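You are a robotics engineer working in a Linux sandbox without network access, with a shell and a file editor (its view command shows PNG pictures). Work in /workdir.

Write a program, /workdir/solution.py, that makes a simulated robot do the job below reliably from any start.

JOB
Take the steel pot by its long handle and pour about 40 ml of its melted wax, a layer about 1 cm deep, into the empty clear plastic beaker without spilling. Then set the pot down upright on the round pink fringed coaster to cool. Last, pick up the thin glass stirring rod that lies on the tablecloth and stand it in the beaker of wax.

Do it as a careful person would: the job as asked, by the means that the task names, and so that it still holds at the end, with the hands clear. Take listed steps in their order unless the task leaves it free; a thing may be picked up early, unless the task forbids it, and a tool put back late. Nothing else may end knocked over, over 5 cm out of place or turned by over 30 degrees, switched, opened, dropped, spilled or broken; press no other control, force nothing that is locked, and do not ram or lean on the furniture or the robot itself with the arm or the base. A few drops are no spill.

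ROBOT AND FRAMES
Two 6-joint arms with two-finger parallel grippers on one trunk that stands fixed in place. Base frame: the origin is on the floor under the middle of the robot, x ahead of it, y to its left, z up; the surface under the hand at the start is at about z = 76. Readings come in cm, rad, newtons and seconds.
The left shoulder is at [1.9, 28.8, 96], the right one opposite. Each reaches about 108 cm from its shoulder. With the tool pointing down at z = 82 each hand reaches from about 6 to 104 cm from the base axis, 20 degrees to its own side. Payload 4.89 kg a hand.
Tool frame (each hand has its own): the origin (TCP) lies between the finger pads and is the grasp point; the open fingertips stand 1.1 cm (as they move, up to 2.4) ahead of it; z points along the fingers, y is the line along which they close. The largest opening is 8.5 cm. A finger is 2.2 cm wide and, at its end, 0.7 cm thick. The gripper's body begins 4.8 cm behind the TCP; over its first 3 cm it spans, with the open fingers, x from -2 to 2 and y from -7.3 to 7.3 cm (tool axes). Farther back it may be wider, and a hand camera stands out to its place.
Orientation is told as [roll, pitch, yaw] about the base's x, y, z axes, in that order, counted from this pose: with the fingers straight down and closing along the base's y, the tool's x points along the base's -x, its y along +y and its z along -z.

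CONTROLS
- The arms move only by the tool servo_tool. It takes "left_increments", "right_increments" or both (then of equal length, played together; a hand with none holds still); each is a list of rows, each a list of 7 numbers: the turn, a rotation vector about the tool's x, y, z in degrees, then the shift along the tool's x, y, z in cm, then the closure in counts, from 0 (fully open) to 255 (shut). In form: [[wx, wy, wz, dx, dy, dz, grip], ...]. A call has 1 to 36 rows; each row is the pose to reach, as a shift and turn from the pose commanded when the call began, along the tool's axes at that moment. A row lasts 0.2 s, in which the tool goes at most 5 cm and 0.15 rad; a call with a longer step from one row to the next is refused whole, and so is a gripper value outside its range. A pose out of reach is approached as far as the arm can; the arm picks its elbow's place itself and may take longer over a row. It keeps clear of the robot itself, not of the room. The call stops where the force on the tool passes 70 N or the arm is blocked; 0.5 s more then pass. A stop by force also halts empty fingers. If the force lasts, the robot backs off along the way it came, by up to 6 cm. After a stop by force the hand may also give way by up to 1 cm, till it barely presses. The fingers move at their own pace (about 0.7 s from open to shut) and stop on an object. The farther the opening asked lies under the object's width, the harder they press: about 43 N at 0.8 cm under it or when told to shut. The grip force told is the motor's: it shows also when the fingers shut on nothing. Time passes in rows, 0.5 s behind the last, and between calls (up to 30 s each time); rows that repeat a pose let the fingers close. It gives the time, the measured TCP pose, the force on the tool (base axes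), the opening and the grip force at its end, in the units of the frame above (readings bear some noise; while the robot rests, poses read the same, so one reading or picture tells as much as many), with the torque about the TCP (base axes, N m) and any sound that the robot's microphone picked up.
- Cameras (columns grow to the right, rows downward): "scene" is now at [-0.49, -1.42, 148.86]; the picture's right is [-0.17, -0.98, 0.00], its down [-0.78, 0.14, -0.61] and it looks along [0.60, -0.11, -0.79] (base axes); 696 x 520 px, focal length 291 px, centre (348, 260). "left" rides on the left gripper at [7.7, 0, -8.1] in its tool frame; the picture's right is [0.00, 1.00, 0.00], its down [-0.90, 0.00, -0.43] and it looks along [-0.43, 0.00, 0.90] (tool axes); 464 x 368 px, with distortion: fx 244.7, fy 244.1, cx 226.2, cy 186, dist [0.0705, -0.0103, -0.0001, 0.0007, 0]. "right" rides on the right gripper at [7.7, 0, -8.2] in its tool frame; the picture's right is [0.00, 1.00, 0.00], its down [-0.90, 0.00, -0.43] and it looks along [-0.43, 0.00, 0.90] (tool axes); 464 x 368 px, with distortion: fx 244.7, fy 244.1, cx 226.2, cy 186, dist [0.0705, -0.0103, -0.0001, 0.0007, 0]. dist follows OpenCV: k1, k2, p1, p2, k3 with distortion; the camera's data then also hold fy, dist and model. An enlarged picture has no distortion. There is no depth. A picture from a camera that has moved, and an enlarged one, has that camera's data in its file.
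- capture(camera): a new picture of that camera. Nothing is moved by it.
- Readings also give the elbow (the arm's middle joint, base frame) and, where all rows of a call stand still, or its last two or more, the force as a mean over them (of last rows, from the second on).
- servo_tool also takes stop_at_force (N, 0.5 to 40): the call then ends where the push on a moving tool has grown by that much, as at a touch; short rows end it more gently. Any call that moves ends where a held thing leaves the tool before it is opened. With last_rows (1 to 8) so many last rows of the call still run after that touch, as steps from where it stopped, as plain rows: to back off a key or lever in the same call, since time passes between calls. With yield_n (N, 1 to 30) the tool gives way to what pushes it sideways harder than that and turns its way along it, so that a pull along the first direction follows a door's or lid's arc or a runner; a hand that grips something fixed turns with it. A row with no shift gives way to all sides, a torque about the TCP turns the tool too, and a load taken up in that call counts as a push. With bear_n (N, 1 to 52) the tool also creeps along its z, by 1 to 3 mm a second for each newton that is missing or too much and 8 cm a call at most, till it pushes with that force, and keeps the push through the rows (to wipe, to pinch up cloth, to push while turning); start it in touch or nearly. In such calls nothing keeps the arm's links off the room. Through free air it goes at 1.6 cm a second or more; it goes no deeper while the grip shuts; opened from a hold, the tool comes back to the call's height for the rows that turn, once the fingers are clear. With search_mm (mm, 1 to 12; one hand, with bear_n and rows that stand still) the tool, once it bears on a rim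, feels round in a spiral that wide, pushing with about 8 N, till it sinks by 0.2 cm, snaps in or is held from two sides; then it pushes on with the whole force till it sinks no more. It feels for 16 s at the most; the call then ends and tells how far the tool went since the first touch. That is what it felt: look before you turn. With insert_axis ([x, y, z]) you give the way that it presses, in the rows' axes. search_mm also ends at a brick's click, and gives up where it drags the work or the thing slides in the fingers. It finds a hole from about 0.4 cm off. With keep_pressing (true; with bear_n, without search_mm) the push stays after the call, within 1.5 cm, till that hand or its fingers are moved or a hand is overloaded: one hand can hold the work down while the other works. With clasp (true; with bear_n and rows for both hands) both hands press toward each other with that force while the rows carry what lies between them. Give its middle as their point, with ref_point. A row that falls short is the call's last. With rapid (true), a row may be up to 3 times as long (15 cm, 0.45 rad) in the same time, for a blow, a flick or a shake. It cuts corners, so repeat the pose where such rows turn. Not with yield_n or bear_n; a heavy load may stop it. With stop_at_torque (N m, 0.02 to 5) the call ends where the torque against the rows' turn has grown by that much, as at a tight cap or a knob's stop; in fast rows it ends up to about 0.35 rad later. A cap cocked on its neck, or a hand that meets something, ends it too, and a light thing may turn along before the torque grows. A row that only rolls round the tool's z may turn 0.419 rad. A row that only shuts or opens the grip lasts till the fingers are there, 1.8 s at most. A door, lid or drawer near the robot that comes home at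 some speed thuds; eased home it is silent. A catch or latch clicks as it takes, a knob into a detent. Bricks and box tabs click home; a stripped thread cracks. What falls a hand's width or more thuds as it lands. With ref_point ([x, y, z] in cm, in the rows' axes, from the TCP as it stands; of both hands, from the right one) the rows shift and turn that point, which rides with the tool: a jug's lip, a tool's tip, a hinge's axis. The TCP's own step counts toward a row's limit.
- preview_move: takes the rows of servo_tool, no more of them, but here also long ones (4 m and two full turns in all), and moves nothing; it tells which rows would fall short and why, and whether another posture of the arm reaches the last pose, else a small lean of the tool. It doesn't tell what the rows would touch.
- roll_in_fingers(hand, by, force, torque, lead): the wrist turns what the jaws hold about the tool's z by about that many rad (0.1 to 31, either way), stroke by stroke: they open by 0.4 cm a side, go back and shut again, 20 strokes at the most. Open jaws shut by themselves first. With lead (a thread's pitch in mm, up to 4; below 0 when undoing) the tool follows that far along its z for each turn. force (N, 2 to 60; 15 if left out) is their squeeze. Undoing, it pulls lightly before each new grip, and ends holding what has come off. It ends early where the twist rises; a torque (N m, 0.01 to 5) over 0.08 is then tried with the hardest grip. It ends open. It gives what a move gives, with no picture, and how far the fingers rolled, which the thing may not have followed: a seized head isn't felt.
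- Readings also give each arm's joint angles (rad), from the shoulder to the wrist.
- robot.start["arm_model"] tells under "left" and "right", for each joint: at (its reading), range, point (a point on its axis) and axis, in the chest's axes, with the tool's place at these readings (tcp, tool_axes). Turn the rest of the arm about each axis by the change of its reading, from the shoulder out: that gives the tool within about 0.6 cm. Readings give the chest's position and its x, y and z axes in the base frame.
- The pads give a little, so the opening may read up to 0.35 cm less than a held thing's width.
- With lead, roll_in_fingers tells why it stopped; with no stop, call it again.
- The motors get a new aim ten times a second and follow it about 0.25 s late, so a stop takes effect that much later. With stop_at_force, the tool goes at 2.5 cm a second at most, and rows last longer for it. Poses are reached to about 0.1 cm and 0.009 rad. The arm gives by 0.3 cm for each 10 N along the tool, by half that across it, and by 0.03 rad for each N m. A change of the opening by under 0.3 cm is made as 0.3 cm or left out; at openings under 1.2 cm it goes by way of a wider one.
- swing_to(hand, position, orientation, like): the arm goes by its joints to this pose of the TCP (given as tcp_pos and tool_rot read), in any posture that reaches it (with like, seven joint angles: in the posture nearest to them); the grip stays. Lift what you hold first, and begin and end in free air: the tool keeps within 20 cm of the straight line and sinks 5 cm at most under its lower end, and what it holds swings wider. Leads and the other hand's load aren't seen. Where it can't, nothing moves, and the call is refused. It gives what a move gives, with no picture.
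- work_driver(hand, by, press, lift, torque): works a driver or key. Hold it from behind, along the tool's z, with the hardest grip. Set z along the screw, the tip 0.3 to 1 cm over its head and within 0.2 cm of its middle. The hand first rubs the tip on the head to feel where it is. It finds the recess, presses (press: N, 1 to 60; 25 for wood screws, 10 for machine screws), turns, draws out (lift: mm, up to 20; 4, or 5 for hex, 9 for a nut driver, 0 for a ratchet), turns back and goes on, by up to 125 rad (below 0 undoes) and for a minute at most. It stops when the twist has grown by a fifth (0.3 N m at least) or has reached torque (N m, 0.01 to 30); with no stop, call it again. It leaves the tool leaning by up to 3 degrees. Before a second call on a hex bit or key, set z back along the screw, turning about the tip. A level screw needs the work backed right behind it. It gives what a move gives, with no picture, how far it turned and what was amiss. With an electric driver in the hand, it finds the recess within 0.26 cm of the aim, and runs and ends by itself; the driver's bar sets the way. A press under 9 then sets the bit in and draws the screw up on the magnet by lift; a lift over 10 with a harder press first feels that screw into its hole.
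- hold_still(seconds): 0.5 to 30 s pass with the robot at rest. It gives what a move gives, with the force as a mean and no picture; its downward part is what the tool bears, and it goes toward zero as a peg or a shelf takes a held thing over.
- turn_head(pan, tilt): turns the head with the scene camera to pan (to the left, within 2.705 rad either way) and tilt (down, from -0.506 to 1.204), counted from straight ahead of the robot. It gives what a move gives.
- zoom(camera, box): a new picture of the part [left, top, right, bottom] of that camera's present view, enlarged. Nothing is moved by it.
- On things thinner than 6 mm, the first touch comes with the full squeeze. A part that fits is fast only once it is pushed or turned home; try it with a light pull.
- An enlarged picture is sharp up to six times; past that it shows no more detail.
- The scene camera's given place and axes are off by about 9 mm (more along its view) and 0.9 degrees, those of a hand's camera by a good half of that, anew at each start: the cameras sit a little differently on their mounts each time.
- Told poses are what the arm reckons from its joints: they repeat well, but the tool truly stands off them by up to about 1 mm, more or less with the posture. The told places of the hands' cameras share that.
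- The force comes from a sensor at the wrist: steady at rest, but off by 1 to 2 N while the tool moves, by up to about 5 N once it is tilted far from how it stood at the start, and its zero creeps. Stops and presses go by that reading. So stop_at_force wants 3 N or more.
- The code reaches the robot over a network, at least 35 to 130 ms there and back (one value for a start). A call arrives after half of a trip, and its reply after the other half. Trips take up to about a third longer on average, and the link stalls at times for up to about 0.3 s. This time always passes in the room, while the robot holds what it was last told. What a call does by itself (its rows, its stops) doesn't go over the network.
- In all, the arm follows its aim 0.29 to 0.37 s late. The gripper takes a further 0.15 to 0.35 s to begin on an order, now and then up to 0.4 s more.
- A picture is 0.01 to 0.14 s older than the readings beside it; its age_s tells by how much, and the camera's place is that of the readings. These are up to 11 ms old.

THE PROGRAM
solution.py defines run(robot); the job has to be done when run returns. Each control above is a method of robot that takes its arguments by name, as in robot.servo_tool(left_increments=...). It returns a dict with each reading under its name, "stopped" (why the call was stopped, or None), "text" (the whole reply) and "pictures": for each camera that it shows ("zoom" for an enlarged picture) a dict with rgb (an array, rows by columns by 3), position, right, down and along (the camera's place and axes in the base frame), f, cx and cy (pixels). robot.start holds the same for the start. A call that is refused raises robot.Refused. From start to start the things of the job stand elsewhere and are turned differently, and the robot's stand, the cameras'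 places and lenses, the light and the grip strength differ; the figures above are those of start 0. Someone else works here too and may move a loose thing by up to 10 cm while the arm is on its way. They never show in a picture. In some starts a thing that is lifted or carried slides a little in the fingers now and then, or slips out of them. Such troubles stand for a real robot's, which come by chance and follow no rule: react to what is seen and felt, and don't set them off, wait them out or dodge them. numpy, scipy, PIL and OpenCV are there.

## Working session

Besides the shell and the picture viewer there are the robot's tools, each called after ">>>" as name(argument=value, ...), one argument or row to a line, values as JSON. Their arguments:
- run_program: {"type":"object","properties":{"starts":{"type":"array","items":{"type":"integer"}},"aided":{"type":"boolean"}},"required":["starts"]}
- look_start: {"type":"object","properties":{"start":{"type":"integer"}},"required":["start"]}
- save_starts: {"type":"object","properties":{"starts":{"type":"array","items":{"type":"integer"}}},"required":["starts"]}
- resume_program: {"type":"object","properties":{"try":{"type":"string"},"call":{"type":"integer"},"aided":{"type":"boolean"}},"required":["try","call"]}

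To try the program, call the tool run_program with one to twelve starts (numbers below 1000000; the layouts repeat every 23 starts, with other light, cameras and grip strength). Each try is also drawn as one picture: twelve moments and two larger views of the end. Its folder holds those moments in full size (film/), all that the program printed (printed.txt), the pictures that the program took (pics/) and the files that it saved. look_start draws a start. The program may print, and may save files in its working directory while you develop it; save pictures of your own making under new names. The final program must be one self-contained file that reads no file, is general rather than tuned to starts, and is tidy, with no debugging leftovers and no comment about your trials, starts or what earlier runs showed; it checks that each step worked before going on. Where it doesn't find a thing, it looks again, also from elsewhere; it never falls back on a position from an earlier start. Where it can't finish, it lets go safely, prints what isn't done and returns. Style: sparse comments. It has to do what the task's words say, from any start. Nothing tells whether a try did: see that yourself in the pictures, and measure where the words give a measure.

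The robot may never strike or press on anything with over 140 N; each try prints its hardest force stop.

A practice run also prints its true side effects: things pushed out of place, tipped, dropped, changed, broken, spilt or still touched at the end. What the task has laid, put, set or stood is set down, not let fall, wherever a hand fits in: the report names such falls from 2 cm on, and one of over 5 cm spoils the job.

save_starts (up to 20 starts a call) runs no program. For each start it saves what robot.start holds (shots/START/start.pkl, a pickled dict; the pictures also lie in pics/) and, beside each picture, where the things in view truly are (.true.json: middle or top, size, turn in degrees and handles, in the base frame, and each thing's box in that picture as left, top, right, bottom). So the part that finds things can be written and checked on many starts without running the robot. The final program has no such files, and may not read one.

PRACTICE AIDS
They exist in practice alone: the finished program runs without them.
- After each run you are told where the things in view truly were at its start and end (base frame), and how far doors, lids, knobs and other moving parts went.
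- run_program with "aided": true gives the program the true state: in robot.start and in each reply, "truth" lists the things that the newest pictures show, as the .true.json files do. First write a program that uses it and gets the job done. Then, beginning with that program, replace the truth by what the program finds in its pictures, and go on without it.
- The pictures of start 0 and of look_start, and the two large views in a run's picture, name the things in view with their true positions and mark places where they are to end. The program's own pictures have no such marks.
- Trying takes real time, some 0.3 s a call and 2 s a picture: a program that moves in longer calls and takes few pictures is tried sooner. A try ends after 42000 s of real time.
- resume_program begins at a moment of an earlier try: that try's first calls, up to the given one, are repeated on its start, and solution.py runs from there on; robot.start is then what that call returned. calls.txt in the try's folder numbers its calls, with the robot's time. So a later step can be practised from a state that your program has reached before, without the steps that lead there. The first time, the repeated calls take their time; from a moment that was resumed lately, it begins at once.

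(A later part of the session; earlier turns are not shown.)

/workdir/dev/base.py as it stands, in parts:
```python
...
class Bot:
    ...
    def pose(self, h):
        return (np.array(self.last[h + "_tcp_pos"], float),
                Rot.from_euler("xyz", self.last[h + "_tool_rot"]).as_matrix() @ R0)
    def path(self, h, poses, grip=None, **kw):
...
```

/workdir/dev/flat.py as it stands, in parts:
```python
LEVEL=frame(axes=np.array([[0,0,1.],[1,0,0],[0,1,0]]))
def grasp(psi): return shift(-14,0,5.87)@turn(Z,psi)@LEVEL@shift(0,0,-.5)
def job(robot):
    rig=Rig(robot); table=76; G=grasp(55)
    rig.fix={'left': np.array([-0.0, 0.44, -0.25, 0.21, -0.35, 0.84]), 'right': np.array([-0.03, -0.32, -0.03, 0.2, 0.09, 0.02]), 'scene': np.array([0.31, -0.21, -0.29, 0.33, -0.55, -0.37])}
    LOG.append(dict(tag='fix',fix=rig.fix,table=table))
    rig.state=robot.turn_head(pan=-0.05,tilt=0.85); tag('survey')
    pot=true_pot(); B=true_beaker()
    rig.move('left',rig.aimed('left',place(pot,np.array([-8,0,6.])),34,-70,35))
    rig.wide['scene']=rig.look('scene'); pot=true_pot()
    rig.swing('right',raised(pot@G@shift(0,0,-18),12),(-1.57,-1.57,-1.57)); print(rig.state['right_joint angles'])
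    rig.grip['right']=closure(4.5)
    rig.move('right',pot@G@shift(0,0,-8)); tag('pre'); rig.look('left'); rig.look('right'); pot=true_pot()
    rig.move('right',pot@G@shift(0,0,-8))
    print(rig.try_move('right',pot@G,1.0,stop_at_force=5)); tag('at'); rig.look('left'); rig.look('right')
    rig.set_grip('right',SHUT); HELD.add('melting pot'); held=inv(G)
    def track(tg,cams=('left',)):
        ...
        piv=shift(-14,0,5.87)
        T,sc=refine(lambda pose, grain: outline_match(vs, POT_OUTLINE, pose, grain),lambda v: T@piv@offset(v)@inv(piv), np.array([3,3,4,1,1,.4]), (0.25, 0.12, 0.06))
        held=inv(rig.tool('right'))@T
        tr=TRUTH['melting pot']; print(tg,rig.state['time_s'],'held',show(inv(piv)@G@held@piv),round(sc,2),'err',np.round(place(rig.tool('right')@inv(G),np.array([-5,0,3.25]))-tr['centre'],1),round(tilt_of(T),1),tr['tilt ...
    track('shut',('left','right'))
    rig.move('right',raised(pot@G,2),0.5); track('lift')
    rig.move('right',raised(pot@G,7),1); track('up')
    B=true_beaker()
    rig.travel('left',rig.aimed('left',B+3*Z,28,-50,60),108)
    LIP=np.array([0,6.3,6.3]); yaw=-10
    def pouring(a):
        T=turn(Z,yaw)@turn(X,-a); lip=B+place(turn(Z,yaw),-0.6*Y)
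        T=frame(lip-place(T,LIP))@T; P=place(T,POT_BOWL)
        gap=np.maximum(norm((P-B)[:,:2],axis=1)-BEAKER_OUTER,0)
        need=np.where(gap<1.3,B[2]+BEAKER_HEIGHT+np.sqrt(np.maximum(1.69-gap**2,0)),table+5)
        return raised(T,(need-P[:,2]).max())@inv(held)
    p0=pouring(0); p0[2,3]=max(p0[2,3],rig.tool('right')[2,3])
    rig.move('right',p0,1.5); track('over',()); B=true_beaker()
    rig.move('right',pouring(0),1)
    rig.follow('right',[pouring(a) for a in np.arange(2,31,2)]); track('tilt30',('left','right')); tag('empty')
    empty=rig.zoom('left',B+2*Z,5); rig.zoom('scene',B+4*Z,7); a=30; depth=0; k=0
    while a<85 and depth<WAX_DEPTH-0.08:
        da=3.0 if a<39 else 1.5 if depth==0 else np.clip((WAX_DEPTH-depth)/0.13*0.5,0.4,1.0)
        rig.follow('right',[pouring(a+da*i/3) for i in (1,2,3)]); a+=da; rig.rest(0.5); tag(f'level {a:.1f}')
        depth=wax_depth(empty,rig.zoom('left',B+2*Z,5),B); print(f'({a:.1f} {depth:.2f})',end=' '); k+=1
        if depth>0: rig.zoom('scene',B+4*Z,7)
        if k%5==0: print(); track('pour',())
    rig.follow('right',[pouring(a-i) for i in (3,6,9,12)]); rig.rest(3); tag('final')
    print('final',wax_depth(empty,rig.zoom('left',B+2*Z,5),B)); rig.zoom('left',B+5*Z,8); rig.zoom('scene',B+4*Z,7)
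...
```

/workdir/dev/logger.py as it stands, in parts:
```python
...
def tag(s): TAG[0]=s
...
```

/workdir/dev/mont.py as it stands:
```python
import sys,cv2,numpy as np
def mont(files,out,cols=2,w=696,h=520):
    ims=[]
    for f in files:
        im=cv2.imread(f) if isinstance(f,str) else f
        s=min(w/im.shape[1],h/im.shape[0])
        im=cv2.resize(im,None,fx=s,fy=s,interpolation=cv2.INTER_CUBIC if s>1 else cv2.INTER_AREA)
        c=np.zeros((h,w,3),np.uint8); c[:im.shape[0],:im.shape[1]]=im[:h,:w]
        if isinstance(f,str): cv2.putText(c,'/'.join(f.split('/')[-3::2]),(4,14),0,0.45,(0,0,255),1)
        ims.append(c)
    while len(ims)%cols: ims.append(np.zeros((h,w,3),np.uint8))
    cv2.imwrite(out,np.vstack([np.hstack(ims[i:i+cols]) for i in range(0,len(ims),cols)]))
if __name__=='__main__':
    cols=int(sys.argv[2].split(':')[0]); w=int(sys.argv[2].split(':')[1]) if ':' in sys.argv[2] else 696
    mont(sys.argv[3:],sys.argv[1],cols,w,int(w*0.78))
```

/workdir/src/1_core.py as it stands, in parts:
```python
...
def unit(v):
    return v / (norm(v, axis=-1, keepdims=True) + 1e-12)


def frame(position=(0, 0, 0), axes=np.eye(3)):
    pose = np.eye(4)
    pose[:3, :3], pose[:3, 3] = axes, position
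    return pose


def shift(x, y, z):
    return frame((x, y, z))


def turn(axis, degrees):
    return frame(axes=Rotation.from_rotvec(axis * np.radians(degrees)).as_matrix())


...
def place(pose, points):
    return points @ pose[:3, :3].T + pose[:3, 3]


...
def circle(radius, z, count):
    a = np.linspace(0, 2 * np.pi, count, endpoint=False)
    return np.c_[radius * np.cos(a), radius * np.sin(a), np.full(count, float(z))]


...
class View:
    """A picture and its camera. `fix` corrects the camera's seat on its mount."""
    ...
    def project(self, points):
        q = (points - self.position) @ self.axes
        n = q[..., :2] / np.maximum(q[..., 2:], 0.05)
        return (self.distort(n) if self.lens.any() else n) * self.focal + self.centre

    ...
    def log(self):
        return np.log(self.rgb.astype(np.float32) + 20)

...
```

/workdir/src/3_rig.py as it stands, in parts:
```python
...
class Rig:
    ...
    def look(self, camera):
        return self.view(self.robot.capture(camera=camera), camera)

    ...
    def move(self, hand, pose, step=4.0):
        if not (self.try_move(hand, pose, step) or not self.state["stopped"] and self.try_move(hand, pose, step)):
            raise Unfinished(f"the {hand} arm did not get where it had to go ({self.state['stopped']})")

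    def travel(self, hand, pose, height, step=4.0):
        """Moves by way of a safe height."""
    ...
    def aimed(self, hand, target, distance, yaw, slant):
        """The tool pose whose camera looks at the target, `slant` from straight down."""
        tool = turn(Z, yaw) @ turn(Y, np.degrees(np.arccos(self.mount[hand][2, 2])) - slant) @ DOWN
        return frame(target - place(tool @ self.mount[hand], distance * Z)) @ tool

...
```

View /workdir/view/m.png

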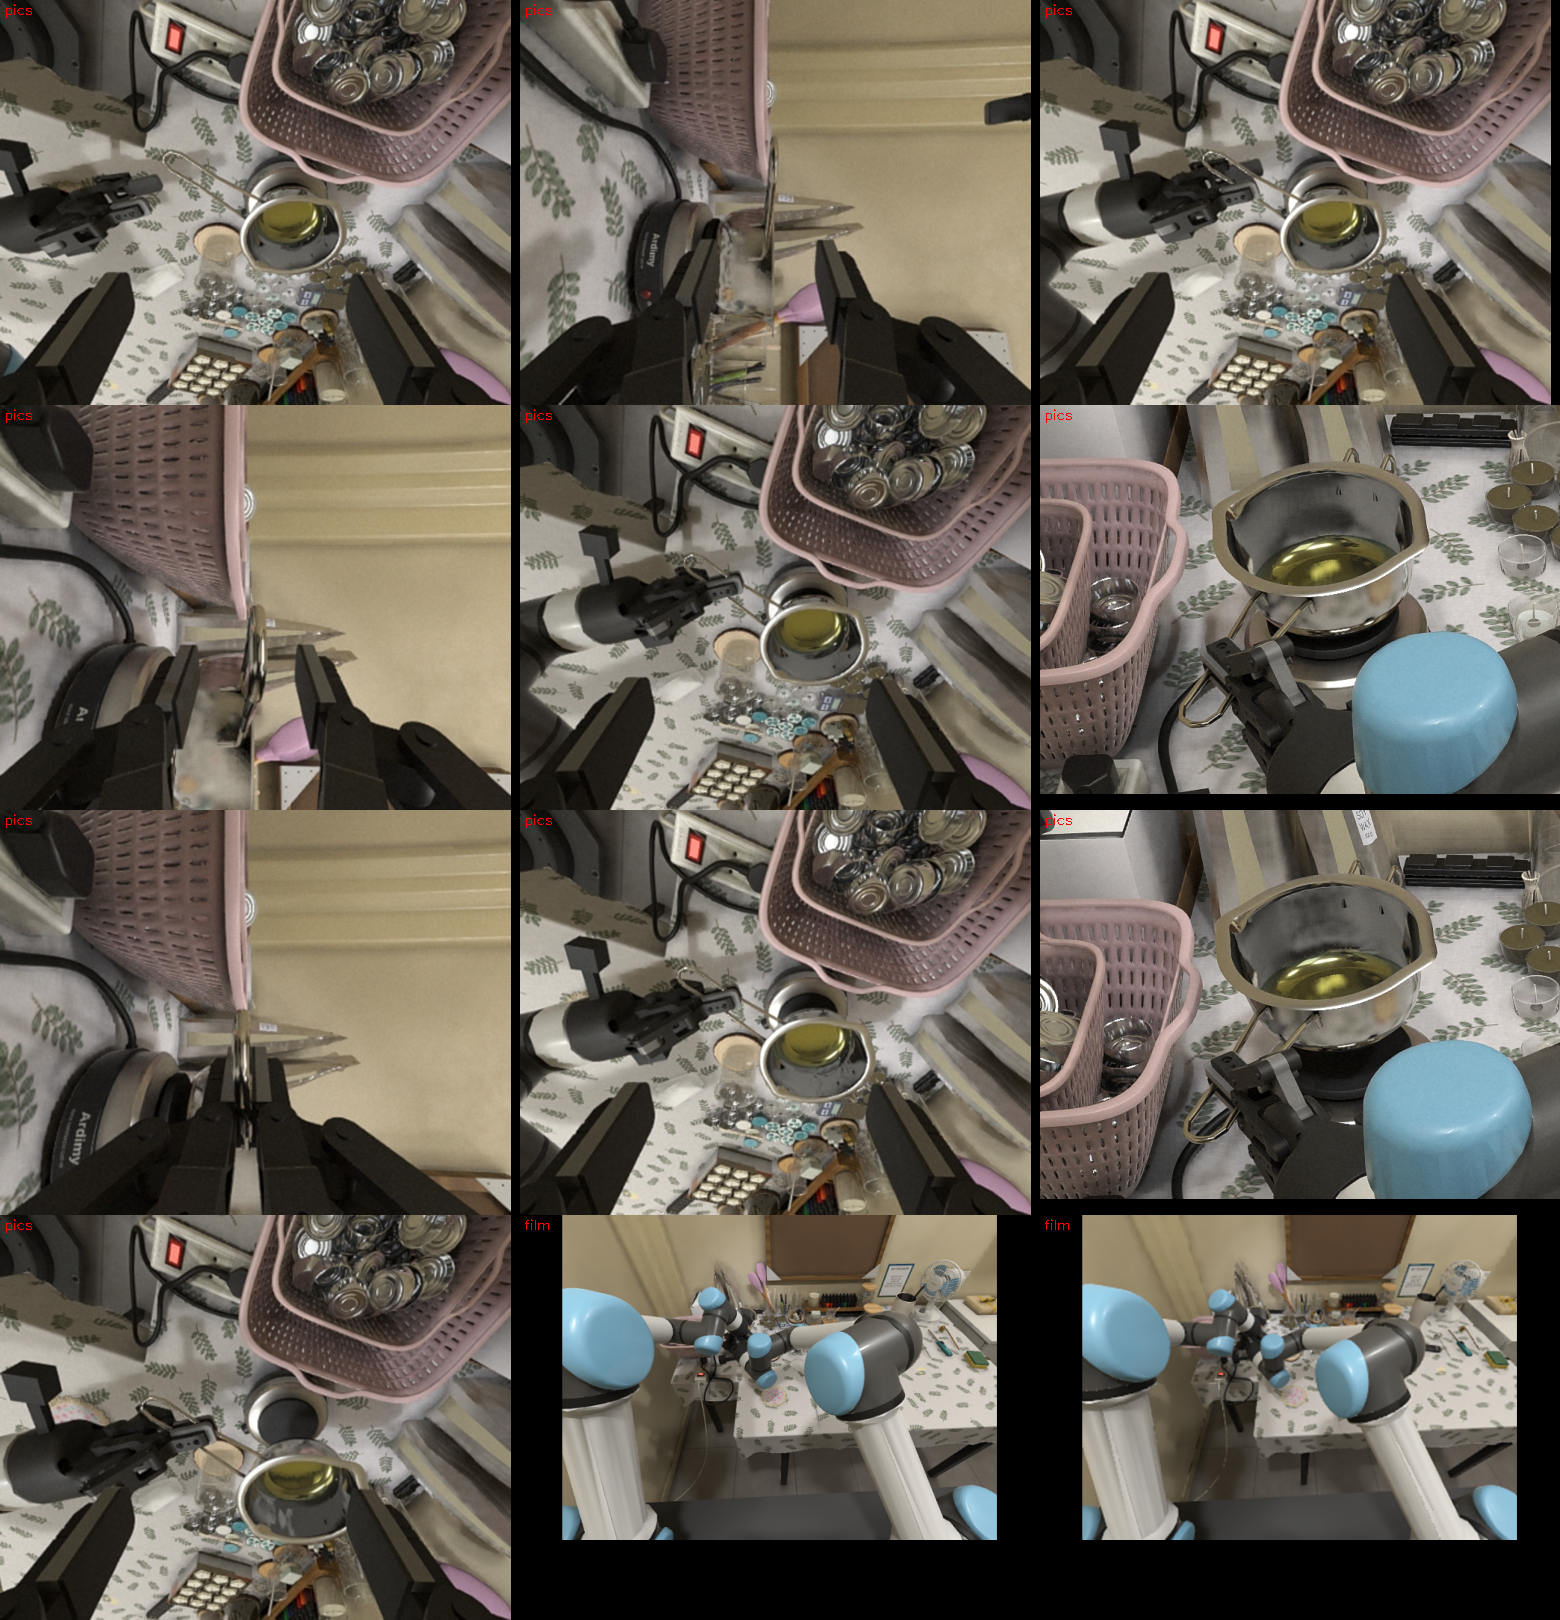

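```bash
cd /workdir; python3 - <<'E'
s=open('dev/flat.py').read()
s=s.replace("shift(-14,0,5.87)@turn(Z,psi)","shift(-14,0,5.87)@turn(Y,3.8)@turn(Z,psi)")
s=s.replace("np.array([-8,0,6.])),34,-70,35)","np.array([-8,0,6.])),42,-70,35)")
s=s.replace("    rig.travel('left',rig.aimed('left',B+3*Z,28,-50,60),108)\n","")
s=s.replace("    rig.move('right',pouring(0),1)\n","    rig.move('right',pouring(0),1)\n    rig.travel('left',rig.aimed('left',B+3*Z,28,-55,60),108); tag('watch'); rig.look('left'); rig.look('scene')\n")
open('dev/flat.py','w').write(s)
E
cat src/1_core.py src/2_see.py src/3_rig.py dev/logger.py dev/flat.py > solution.py; python3 -c "import solution"
```

```text
(no output)
```

>>> run_program(
  starts=[1],
  aided=true,
)

```text
start 1: the program ran to its end; ended at 146 s after 273 calls; force stops 0; side effects: none; picture: runs/011_start1/film.png
truly, at the start (base frame, cm): melting pot middle [83.2, 17.4, 86.4], turned -109.0 degrees; plastic beaker middle [81.8, -0.5, 81.6], turned -132.0 degrees; fringed coaster middle [55.6, -1.1, 76.2], turned -50.0 degrees; glass stirring rod middle [48.0, -18.0, 76.2], turned -90.0 degrees; wax beaker top [81.8, -0.5, 77.5], turned -132.0 degrees; power strip switch middle [66.9, 31.2, 79.0], turned to 12.0 degrees (shut -12.0, open 12.0); empty tealight tin middle [82.5, 35.6, 86.8], turned -93.0 degrees; hot plate plug middle [75.0, 31.3, 79.0], turned -90.0 degrees; empty tealight tin middle [81.3, 35.2, 84.7], turned -74.0 degrees; empty tealight tin middle [85.1, 34.5, 87.2], turned -80.0 degrees; empty tealight tin middle [80.3, 37.2, 84.0], turned -91.0 degrees; power strip middle [71.3, 31.3, 77.4], turned -90.0 degrees; empty tealight tin middle [80.0, 39.6, 85.5], turned -90.0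 degrees; hot plate cord middle [68.8, 25.7, 74.9]; empty tealight tin middle [79.9, 42.8, 87.0], turned -107.0 degrees; empty tealight tin middle [87.9, 36.5, 87.8], turned -76.0 degrees
truly, at the end (base frame, cm): melting pot middle [50.1, -0.6, 79.6], turned -99.0 degrees; plastic beaker middle [81.8, -0.5, 81.6], turned -132.0 degrees; fringed coaster middle [55.6, -1.1, 76.2], turned -50.0 degrees; glass stirring rod middle [48.0, -18.0, 76.2], turned -90.0 degrees; wax beaker top [81.8, -0.5, 77.5], turned -132.0 degrees; power strip switch middle [66.9, 31.2, 79.0], turned to 12.0 degrees (shut -12.0, open 12.0); hot plate cord middle [68.8, 25.7, 74.9]; power strip middle [71.3, 31.3, 77.4], turned -90.0 degrees; hot plate plug middle [75.0, 31.3, 79.0], turned -90.0 degrees; paper tissue middle [72.3, -13.7, 76.2], its own corners [[74.5, -9.2, 76.0], [74.1, -9.1, 76.1], [74.0, -9.1, 76.1], [74.4, -9.3, 76.2]], 29% lying open; paper tissue middle [72.4, -15.2, 76.5], its own corners [[73.8, -10.4, 76.2], [73.4, -10.4, 76.2], [73.4, -10.4, 76.3], [73.8, -10.5, 76.4]], 28% lying open; paper tissue middle [73.1, -16.4, 76.7], its own corners [[73.5, -11.4, 76.6], [73.1, -11.4, 76.6], [73.1, -11.4, 76.7], [73.5, -11.5, 76.7]], 29% lying open; empty tealight tin middle [79.9, 42.8, 87.0], turned -107.0 degrees; heat dial middle [83.6, 9.9, 78.2], turned to 0.0 degrees (shut 0.0, open 180.0)
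truly, parts that move: power strip switch turns from -12 (shut) to 12 (open) degrees: 12 at the start, 12 to 12 on the way, 12 at the end; heat dial turns from 0 (shut) to 180 (open) degrees: 0 at the start, 0 to 0 on the way, 0 at the end
 -0.12]
(33.0 0.00) (36.0 0.00) (39.0 0.00) (40.5 0.00) (42.0 0.00) 
pour 53.8 held [-0.27, 2.3, 5.06, 0.65, 0.49, 0.06] 0.43 err [-0.7 -0.4  1.1] 43.0 42 0.44 [1.4, 1.4, -2.0] [-0.07, 0.41, -0.11]
(43.5 0.00) (45.0 0.00) (46.5 0.24) (47.5 0.52) (48.5 0.72) 
pour 67.4 held [0.69, 1.27, 4.81, 0.85, 0.81, -0.08] 0.34 err [-0.8 -0.4  1.1] 47.8 48 0.44 [0.6, 1.1, -2.3] [-0.04, 0.24, -0.15]
(49.5 0.92) (50.5 1.02) (51.2 1.14) final 1.180000000000001
back 85.1 held [0.33, 2.42, 6.31, 0.64, 0.41, 0.06] 0.47 err [-0.9 -1.2  0.3] 1.0 0 0.44 [1.4, 1.6, -1.2] [-0.05, 0.31, -0.14]
above 95.3 held [1.03, 2.35, 9.96, 0.85, 0.38, -0.01] 0.6 err [-1.2 -1.7  0.4] 0.7 1 0.48 [0.8, 2.1, -1.8] [0.03, 0.22, -0.28]
(37.7, 1.8) 8 []
(37.7, 1.8) 15 [-15, 0]
(42.8, 15.2) 8 [-15, 0, 15, 30, 45]
(42.8, 15.2) 15 [-15, 0, 15, 30, 45]
(48, -11.3) 8 [-60, -45, -30, -15]
(48, -11.3) 15 [-60, -45, -30, -15]
(53.2, 7.2) 8 [-45, -30, -15, 0, 15, 30]
(53.2, 7.2) 15 [-45, -30, -15, 0, 15, 30]
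(64, 13.3) 8 [-15, 0, 15, 30, 45]
(64, 13.3) 15 [-15, 0, 15, 30, 45]
(50, -6.5) 8 [-60, -45, -30, -15, 15]
(50, -6.5) 15 [-45, -30, -15, 0, 15]
(40, -12) 8 [-45]
(40, -12) 15 [-45, -30, -15]
(60, -20) 8 [-60, -45, -30, -15, 0]
(60, -20) 15 [-60, -45, -30, -15, 0]
above4 115.8 held [1.5, 2.72, 9.81, 0.85, 0.44, 0.03] 0.56 err [-1.2 -1.5  0.8] 9.7 10 0.48 [1.5, 1.8, -1.5] [-0.08, 0.29, -0.15]
1.0 [1.2, 1.2, -2.1] [0.0, 0.23, -0.13]
0.4 [0.9, 1.6, -1.3] [-0.06, 0.29, -0.2]
0.2 [1.5, 2.2, -1.5] [-0.06, 0.28, -0.22]
0 [0.7, 1.7, -1.3] [-0.06, 0.3, -0.22]
-0.2 [1.5, 1.6, -1.6] [-0.04, 0.26, -0.16]
-0.4 [0.1, 1.4, 0.0] [-0.05, 0.1, -0.25]
down 134.0 held [1.11, 1.78, 10.02, 0.88, 0.41, -0.1] 0.56 err [-1.1 -1.5  0.7] 10.3 10 0.44 [1.6, 2.0, -2.3] [0.0, 0.21, -0.18]
open 1.5 136.7 held [10.12, 3.37, 6.79, 0.76, 0.32, -0.38] 0.56 err [-1.  -1.4  1.2] 5.6 5 1.48 [1.0, 1.6, -0.5] [-0.05, 0.01, -0.18]
open 2.5 138.5 held [10.1, 1.59, 6.91, 0.57, 0.32, -0.88] 0.57 err [-0.8 -1.3  1.3] 3.9 4 2.52 [1.1, 1.6, -0.9] [-0.02, -0.03, -0.17]
open 3.5 140.4 held [10.17, 0.11, 7.32, 0.48, 0.24, -1.34] 0.56 err [-0.7 -1.3  1.5] 2.5 2 3.52 [1.2, 1.8, -0.8] [-0.04, -0.02, -0.19]
open 4.5 142.1 held [10.51, -1.52, 7.56, 0.29, 0.17, -1.82] 0.56 err [-0.6 -1.3  1.8] 0.8 1 4.52 [1.2, 1.8, -1.1] [-0.02, -0.06, -0.19]
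{'name': 'melting pot', 'centre': [50.1, -0.6, 79.6], 'size': [12.4, 28.9, 6.5], 'yaw': -99.0, 'tilt': 0, 'foot_top_z': [76.4, 82.9], 'handles': [[41.8, 0.7, 82.3]]} [55.6 -1.1 76. ] [55.0384417  -1.38217233 76.4       ]
```

```bash
cd /workdir/runs/011_start1; head -12 printed.txt; ls pics/*.png | tr '\n' ' '; ls -la --time-style=full-iso pics | awk '{print $7,$9}' | grep png | sed -n '1p;10p;20p;30p;40p;50p;$p'
```

```text
[0.559, 0.408, 0.0, 1.77, 0.571, -1.499, -1.515]
True
shut 18.2 held [0.36, 0.16, 0.48, -0.04, 0.07, 0.09] 0.48 err [-0. -0. -0.] 0.7 0 0.44 [1.4, 1.2, 0.5] [-0.04, 0.27, -0.13]
lift 20.9 held [0.44, 0.0, 0.35, -0.08, 0.06, 0.09] 0.48 err [-0.  0. -0.] 0.7 0 0.44 [1.4, 1.3, -2.7] [0.12, 0.2, -0.14]
up 23.7 held [0.81, 0.18, 0.51, -0.04, 0.05, 0.03] 0.5 err [-0.1 -0.   0. ] 1.0 0 0.44 [1.2, 1.4, -2.1] [0.06, 0.25, -0.14]
over 29.6 held [0.11, 2.46, 1.81, 0.39, 0.37, 0.18] 0.5 err [-0.6 -0.5  0.4] 2.6 2 0.48 [1.1, 2.3, -1.8] [-0.03, 0.35, -0.23]
tilt30 39.9 held [0.45, 1.98, 5.06, 0.61, 0.43, 0.08] 0.48 err [-0.7 -0.7  0.9] 29.8 30 0.44 [1.1, 1.3, -2.7] [-0.02, 0.32, -0.12]
(33.0 0.00) (36.0 0.00) (39.0 0.00) (40.5 0.00) (42.0 0.00) 
pour 53.8 held [-0.27, 2.3, 5.06, 0.65, 0.49, 0.06] 0.43 err [-0.7 -0.4  1.1] 43.0 42 0.44 [1.4, 1.4, -2.0] [-0.07, 0.41, -0.11]
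(43.5 0.00) (45.0 0.00) (46.5 0.24) (47.5 0.52) (48.5 0.72) 
pour 67.4 held [0.69, 1.27, 4.81, 0.85, 0.81, -0.08] 0.34 err [-0.8 -0.4  1.1] 47.8 48 0.44 [0.6, 1.1, -2.3] [-0.04, 0.24, -0.15]
(49.5 0.92) (50.5 1.02) (51.2 1.14) final 1.180000000000001
pics/000_left.png pics/000_right.png pics/000_scene.png pics/003_scene.png pics/007_left.png pics/008_right.png pics/012_left.png pics/013_right.png pics/015_left.png pics/016_zoom.png pics/017_right.png pics/019_left.png pics/020_zoom.png pics/023_left.png pics/024_zoom.png pics/027_zoom.png pics/032_left.png pics/033_scene.png pics/035_left.png pics/036_zoom.png pics/037_right.png pics/038_zoom.png pics/039_zoom.png pics/043_zoom.png pics/046_zoom.png pics/050_zoom.png pics/053_zoom.png pics/057_zoom.png pics/058_zoom.png pics/061_zoom.png pics/065_zoom.png pics/068_zoom.png pics/069_zoom.png pics/073_zoom.png pics/074_zoom.png pics/077_zoom.png pics/078_zoom.png pics/079_zoom.png pics/083_zoom.png pics/084_zoom.png pics/087_zoom.png pics/088_zoom.png pics/092_zoom.png pics/093_zoom.png pics/097_zoom.png pics/098_zoom.png pics/099_zoom.png pics/101_zoom.png pics/106_zoom.png pics/109_left.png pics/110_zoom.png pics/259_left.png pics/260_zoom.png pics/277_left.png pics/278_zoom.png pics/279_right.png pics/281_left.png pics/282_zoom.png pics/284_left.png pics/285_zoom.png pics/288_left.png pics/289_zoom.png pics/291_left.png pics/292_zoom.png pics/294_left.png pics/295_right.png 00:00:00.000000000 000_left.png
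00:00:00.000000000 016_zoom.png
00:00:00.000000000 036_zoom.png
00:00:00.000000000 061_zoom.png
00:00:00.000000000 084_zoom.png
00:00:00.000000000 109_left.png
00:00:00.000000000 295_right.png
```

View /workdir/runs/011_start1/film.png

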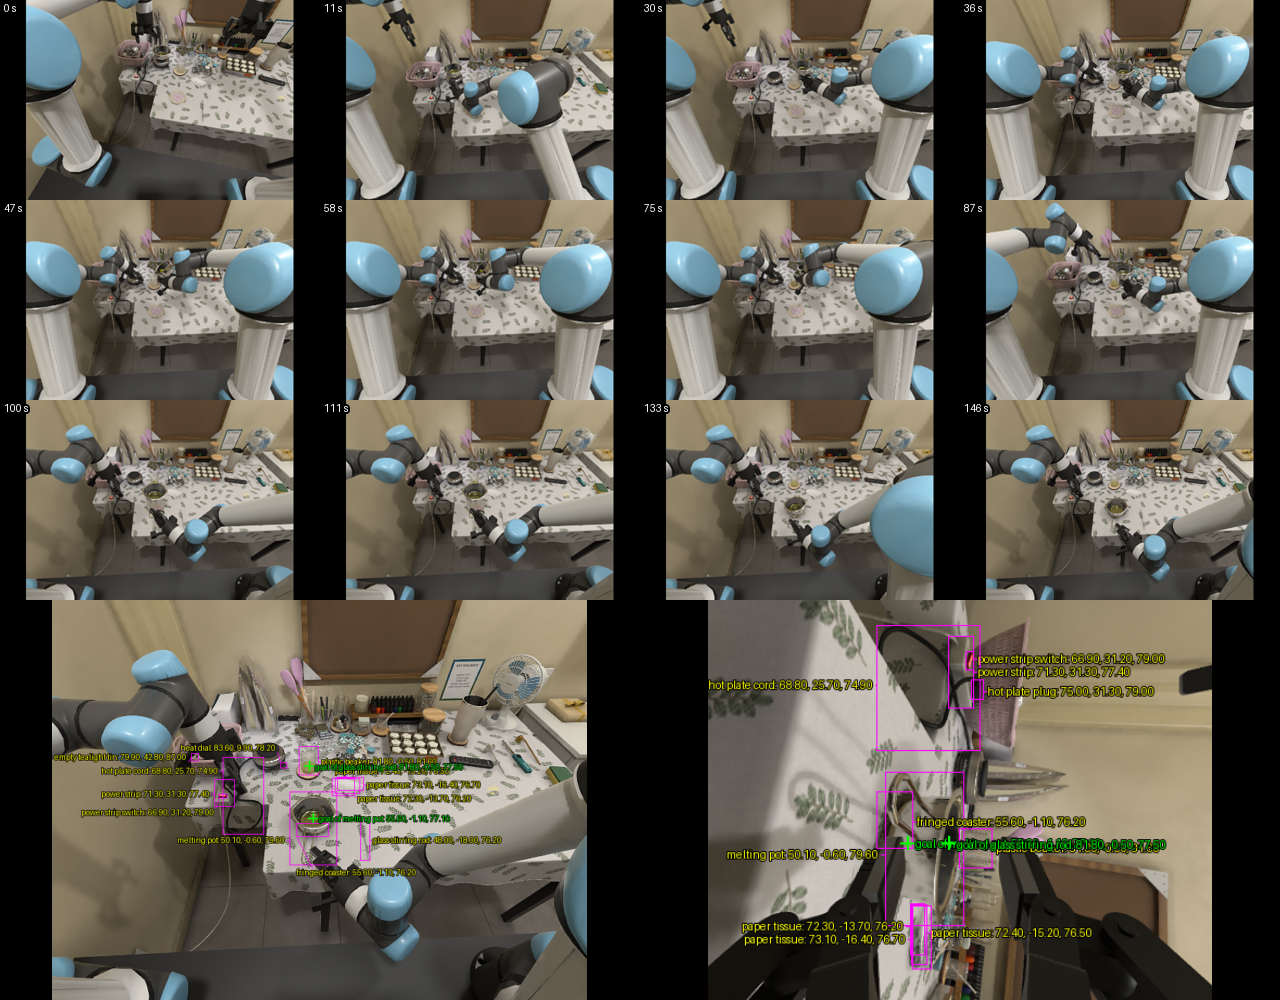

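```bash
cd /workdir/runs/011_start1/pics; python3 /workdir/dev/mont.py /workdir/view/m.png 4:440 032_left.png 035_left.png 036_zoom.png 037_right.png 038_zoom.png 068_zoom.png 069_zoom.png 073_zoom.png 077_zoom.png 078_zoom.png 079_zoom.png 087_zoom.png 097_zoom.png 098_zoom.png 099_zoom.png 109_left.png
```

```text
(no output)
```

View /workdir/view/m.png

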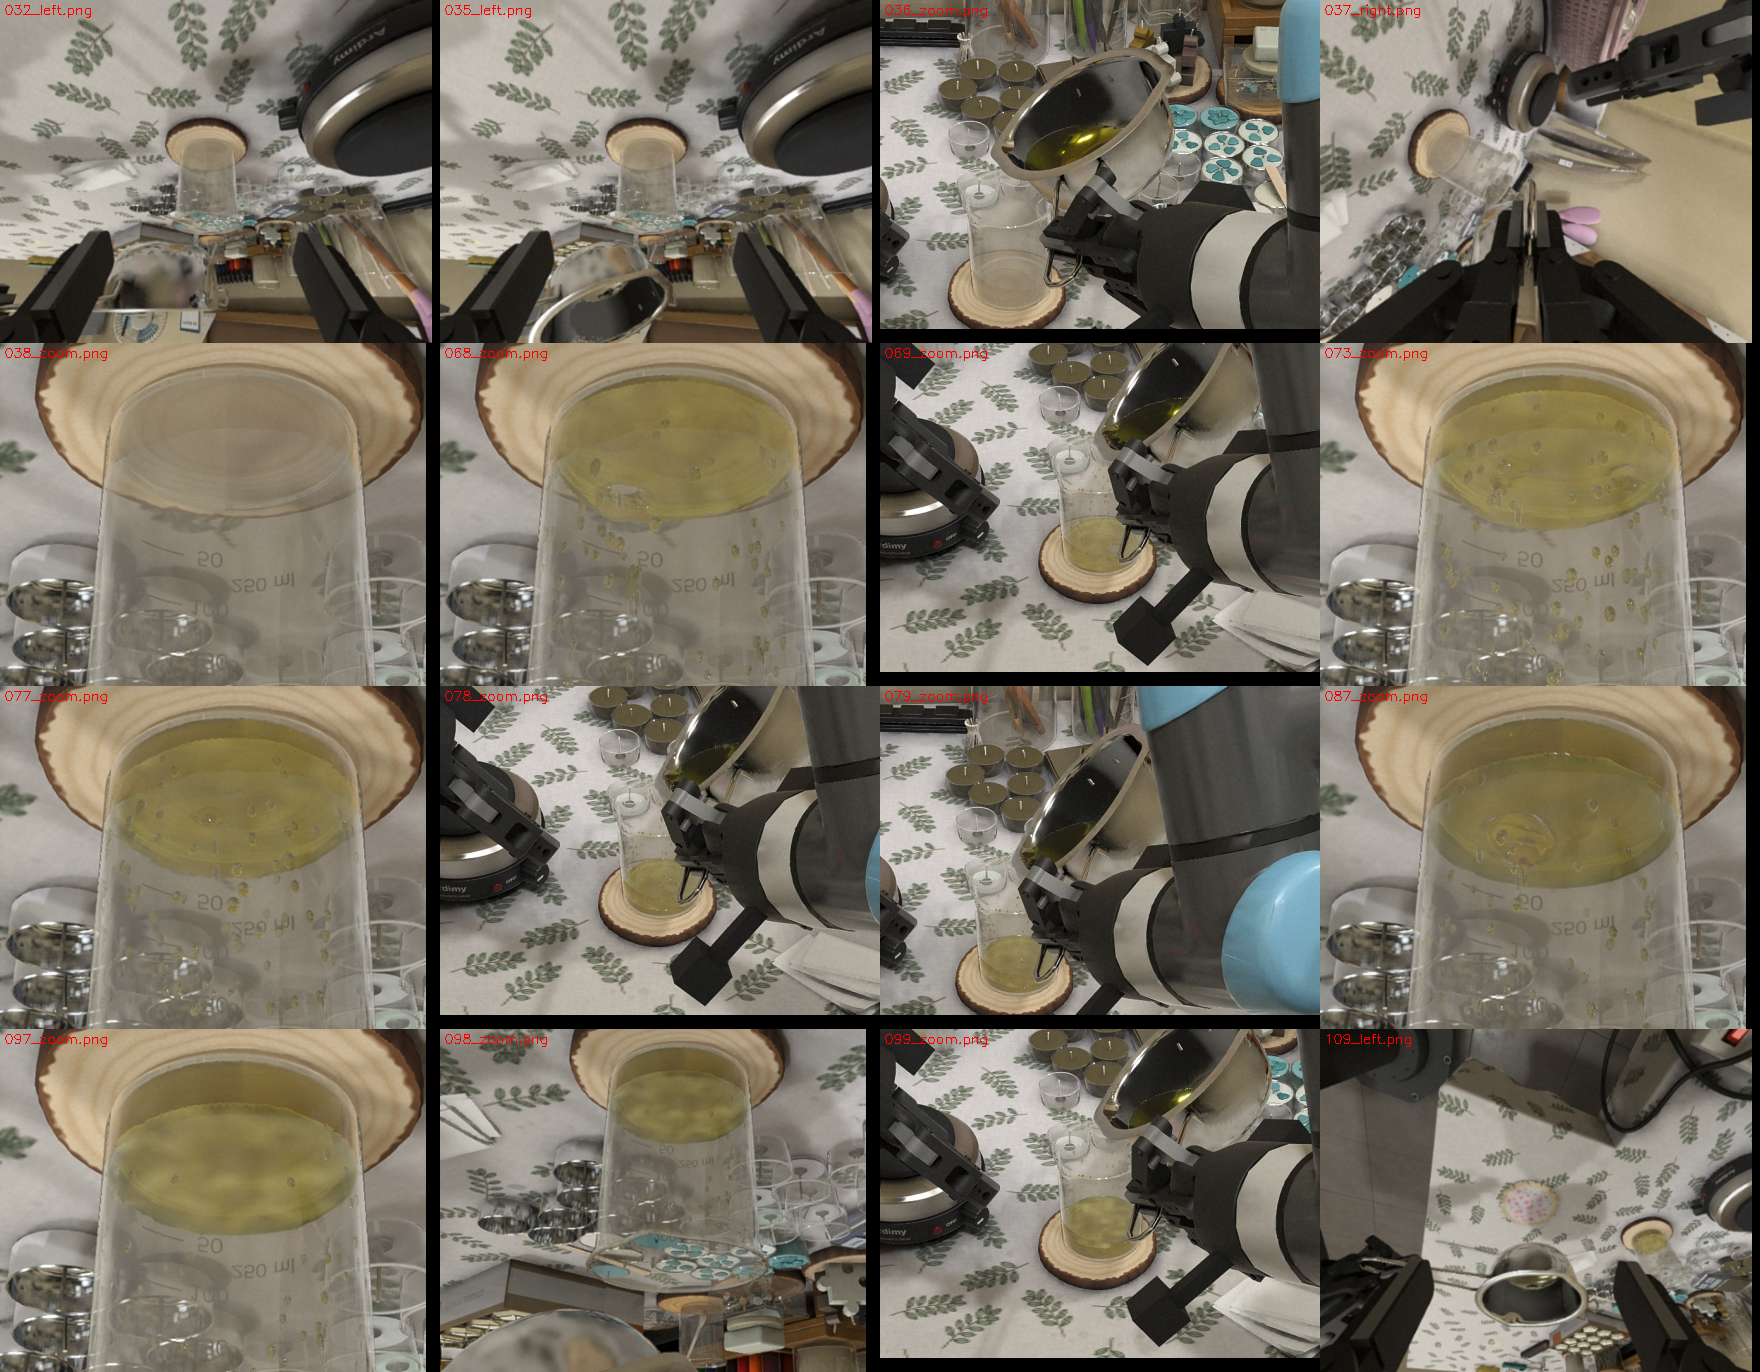

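```bash
cd /workdir; cat > dev/h.py <<'E'
import sys,pickle,time,glob
for f in ('src/1_core.py','src/2_see.py'): exec(compile(open('/workdir/'+f).read(),f,'exec'))
sys.path.insert(0,'/workdir/dev'); from mont import mont
np.set_printoptions(precision=2,suppress=True,linewidth=170)
def load(run):
    d=glob.glob(f'/workdir/runs/{int(run):03d}_*')[0]; L=pickle.load(open(d+'/log.pkl','rb'))
    f=[e for e in L if e['tag']=='fix'][-1]; out=[]
    for e in L:
        if 'pic' not in e: continue
        v=View(e['pic'],e['camera'],f['fix'][e['camera']],e['hidden']); v.e=e; v.tag=e['tag']; out.append(v)
    return out,f['table']
def t_pot(v):
    t=v.e['truth']['melting pot']; return frame([*t['centre'][:2],t['foot_top_z'][0]])@turn(Z,t['yaw']+90)@shift(5,0,0)
def t_beaker(v):
    t=v.e['truth']['plastic beaker']; return np.array([*t['centre'][:2],t['foot_top_z'][0]])
def t_coaster(v): return np.array([*v.e['truth']['fringed coaster']['centre'][:2],76.])
def t_rod(v):
    t=v.e['truth']['glass stirring rod']; return frame([*t['centre'][:2],76.25])@turn(Z,t['yaw']+90)
def draw(v,pts,k=2,col=(0,0,255),im=None):
    if im is None: im=cv2.resize(v.rgb[...,::-1],None,fx=k,fy=k,interpolation=cv2.INTER_CUBIC)
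    for p in (v.project(pts)+.5)*k-.5:
        if np.abs(p).max()<5000: cv2.circle(im,(int(round(p[0]*8)),int(round(p[1]*8))),8,col,-1,cv2.LINE_AA,3)
    return im
def edge_pts(v,shape,pose):
    p,t,r=shape; p=place(pose,p); t=t@pose[:3,:3].T
    return p+r*unit(np.cross(p-v.position,t))
E
cat > dev/b1.py <<'E'
exec(open('dev/h.py').read())
V,table=load(9); W,_=load(11)
for i,v in enumerate(V): print(i,v.tag,v.camera,v.rgb.shape,round(v.focal[0]),end=' | ')
print()
for i,v in enumerate(W): print(i,v.tag,v.camera,round(v.focal[0]),end=' | ')
def wall(r0,r1):
    z=np.linspace(.6,8.4,20); p=np.c_[0*z,0*z,z]; r=np.interp(z,[0,9],[r0,r1])[:,None]
    return [np.r_[p,p],np.tile(Z,(40,1)),np.r_[r,-r]]
ims=[]
for v in [V[19],V[20],W[47],W[46]]:
    B=frame(t_beaker(v)); im=draw(v,edge_pts(v,wall(3.3,3.4),B)); draw(v,place(B,circle(3.6,9.1,40)),im=im); draw(v,place(B,circle(3.15,0.05,40)),im=im); draw(v,place(B,circle(4.9,0,40)),im=im,col=(255,0,0))
    if v is W[46]: draw(v,place(B,circle(3.2,1.58,60)),im=im,col=(0,255,0))
    ims.append(im)
mont(ims,'view/m.png',2,928,736)
E
python3 dev/b1.py
```

```text
0 start left (368, 464, 3) 245 | 1 start right (368, 464, 3) 245 | 2 start scene (520, 696, 3) 344 | 3 start left (368, 464, 3) 245 | 4 start right (368, 464, 3) 245 | 5 survey scene (520, 696, 3) 344 | 6 survey scene (520, 696, 3) 1310 | 7 survey scene (520, 696, 3) 1270 | 8 survey scene (520, 696, 3) 1394 | 9 survey scene (520, 696, 3) 1378 | 10 cal right (368, 464, 3) 245 | 11 cal right (368, 464, 3) 245 | 12 cal right (368, 464, 3) 245 | 13 cal left (368, 464, 3) 245 | 14 cal left (368, 464, 3) 245 | 15 pot_top left (368, 464, 3) 245 | 16 pot_pre left (368, 464, 3) 245 | 17 pot_at left (368, 464, 3) 245 | 18 pot_shut left (368, 464, 3) 245 | 19 pot_lift left (368, 464, 3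) 245 | 20 pot_up left (368, 464, 3) 245 | 21 beaker right (374, 464, 3) 564 | 22 beaker scene (520, 696, 3) 2059 | 23 over left (368, 464, 3) 245 | 24 beaker2 right (374, 464, 3) 564 | 25 beaker2 scene (520, 696, 3) 2059 | 26 tilt30 left (368, 464, 3) 245 | 27 empty right (374, 464, 3) 975 | 28 level 32.0 right (374, 464, 3) 975 | 29 level 34.0 right (374, 464, 3) 975 | 30 level 36.0 right (374, 464, 3) 975 | 31 level 38.0 right (374, 464, 3) 975 | 32 level 40.0 right (374, 464, 3) 975 | 33 pour left (368, 464, 3) 245 | 34 level 42.0 right (374, 464, 3) 975 | 35 level 44.0 right (374, 464, 3) 975 | 36 level 46.0 right (374, 464, 3) 975 | 37 level 48.0 right (374, 464, 3) 975 | 38 level 49.5 right (374, 464, 3) 975 | 39 pour left (368, 464, 3) 245 | 40 level 51.0 right (374, 464, 3) 975 | 41 final right (374, 464, 3) 975 | 42 final right (374, 464, 3) 556 | 43 back left (368, 464, 3) 245 | 44 coaster scene (520, 696, 3) 1628 | 45 above left (368, 464, 3) 245 | 46 coaster2 scene (520, 696, 3) 1628 | 
0 start left 245 | 1 start right 245 | 2 start scene 344 | 3 survey scene 344 | 4 pre left 245 | 5 pre right 245 | 6 at left 245 | 7 at right 245 | 8 shut left 245 | 9 shut scene 2059 | 10 shut right 245 | 11 lift left 245 | 12 lift scene 2059 | 13 up left 245 | 14 up scene 2059 | 15 over scene 2059 | 16 watch left 245 | 17 watch scene 344 | 18 tilt30 left 245 | 19 tilt30 scene 2059 | 20 tilt30 right 245 | 21 empty left 1174 | 22 empty scene 2067 | 23 level 33.0 left 1174 | 24 level 36.0 left 1174 | 25 level 39.0 left 1174 | 26 level 40.5 left 1174 | 27 level 42.0 left 1174 | 28 pour scene 2059 | 29 level 43.5 left 1174 | 30 level 45.0 left 1174 | 31 level 46.5 left 1174 | 32 level 46.5 scene 2067 | 33 level 47.5 left 1174 | 34 level 47.5 scene 2067 | 35 level 48.5 left 1174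 | 36 level 48.5 scene 2067 | 37 pour scene 2059 | 38 level 49.5 left 1174 | 39 level 49.5 scene 2067 | 40 level 50.5 left 1174 | 41 level 50.5 scene 2067 | 42 level 51.2 left 1174 | 43 level 51.2 scene 2067 | 44 final left 1174 | 45 final left 651 | 46 final scene 2067 | 47 back scene 2059 | 48 coaster scene 1628 | 49 above left 245 | 50 above scene 1750 | 51 above4 left 245 | 52 above4 scene 1918 | 53 down left 245 | 54 down scene 1934 | 55 down right 245 | 56 open 1.5 left 245 | 57 open 1.5 scene 1934 | 58 open 2.5 left 245 | 59 open 2.5 scene 1947 | 60 open 3.5 left 245 | 61 open 3.5 scene 1947 | 62 open 4.5 left 245 | 63 open 4.5 scene 1934 | 64 placed left 245 | 65 placed right 245 | 
```

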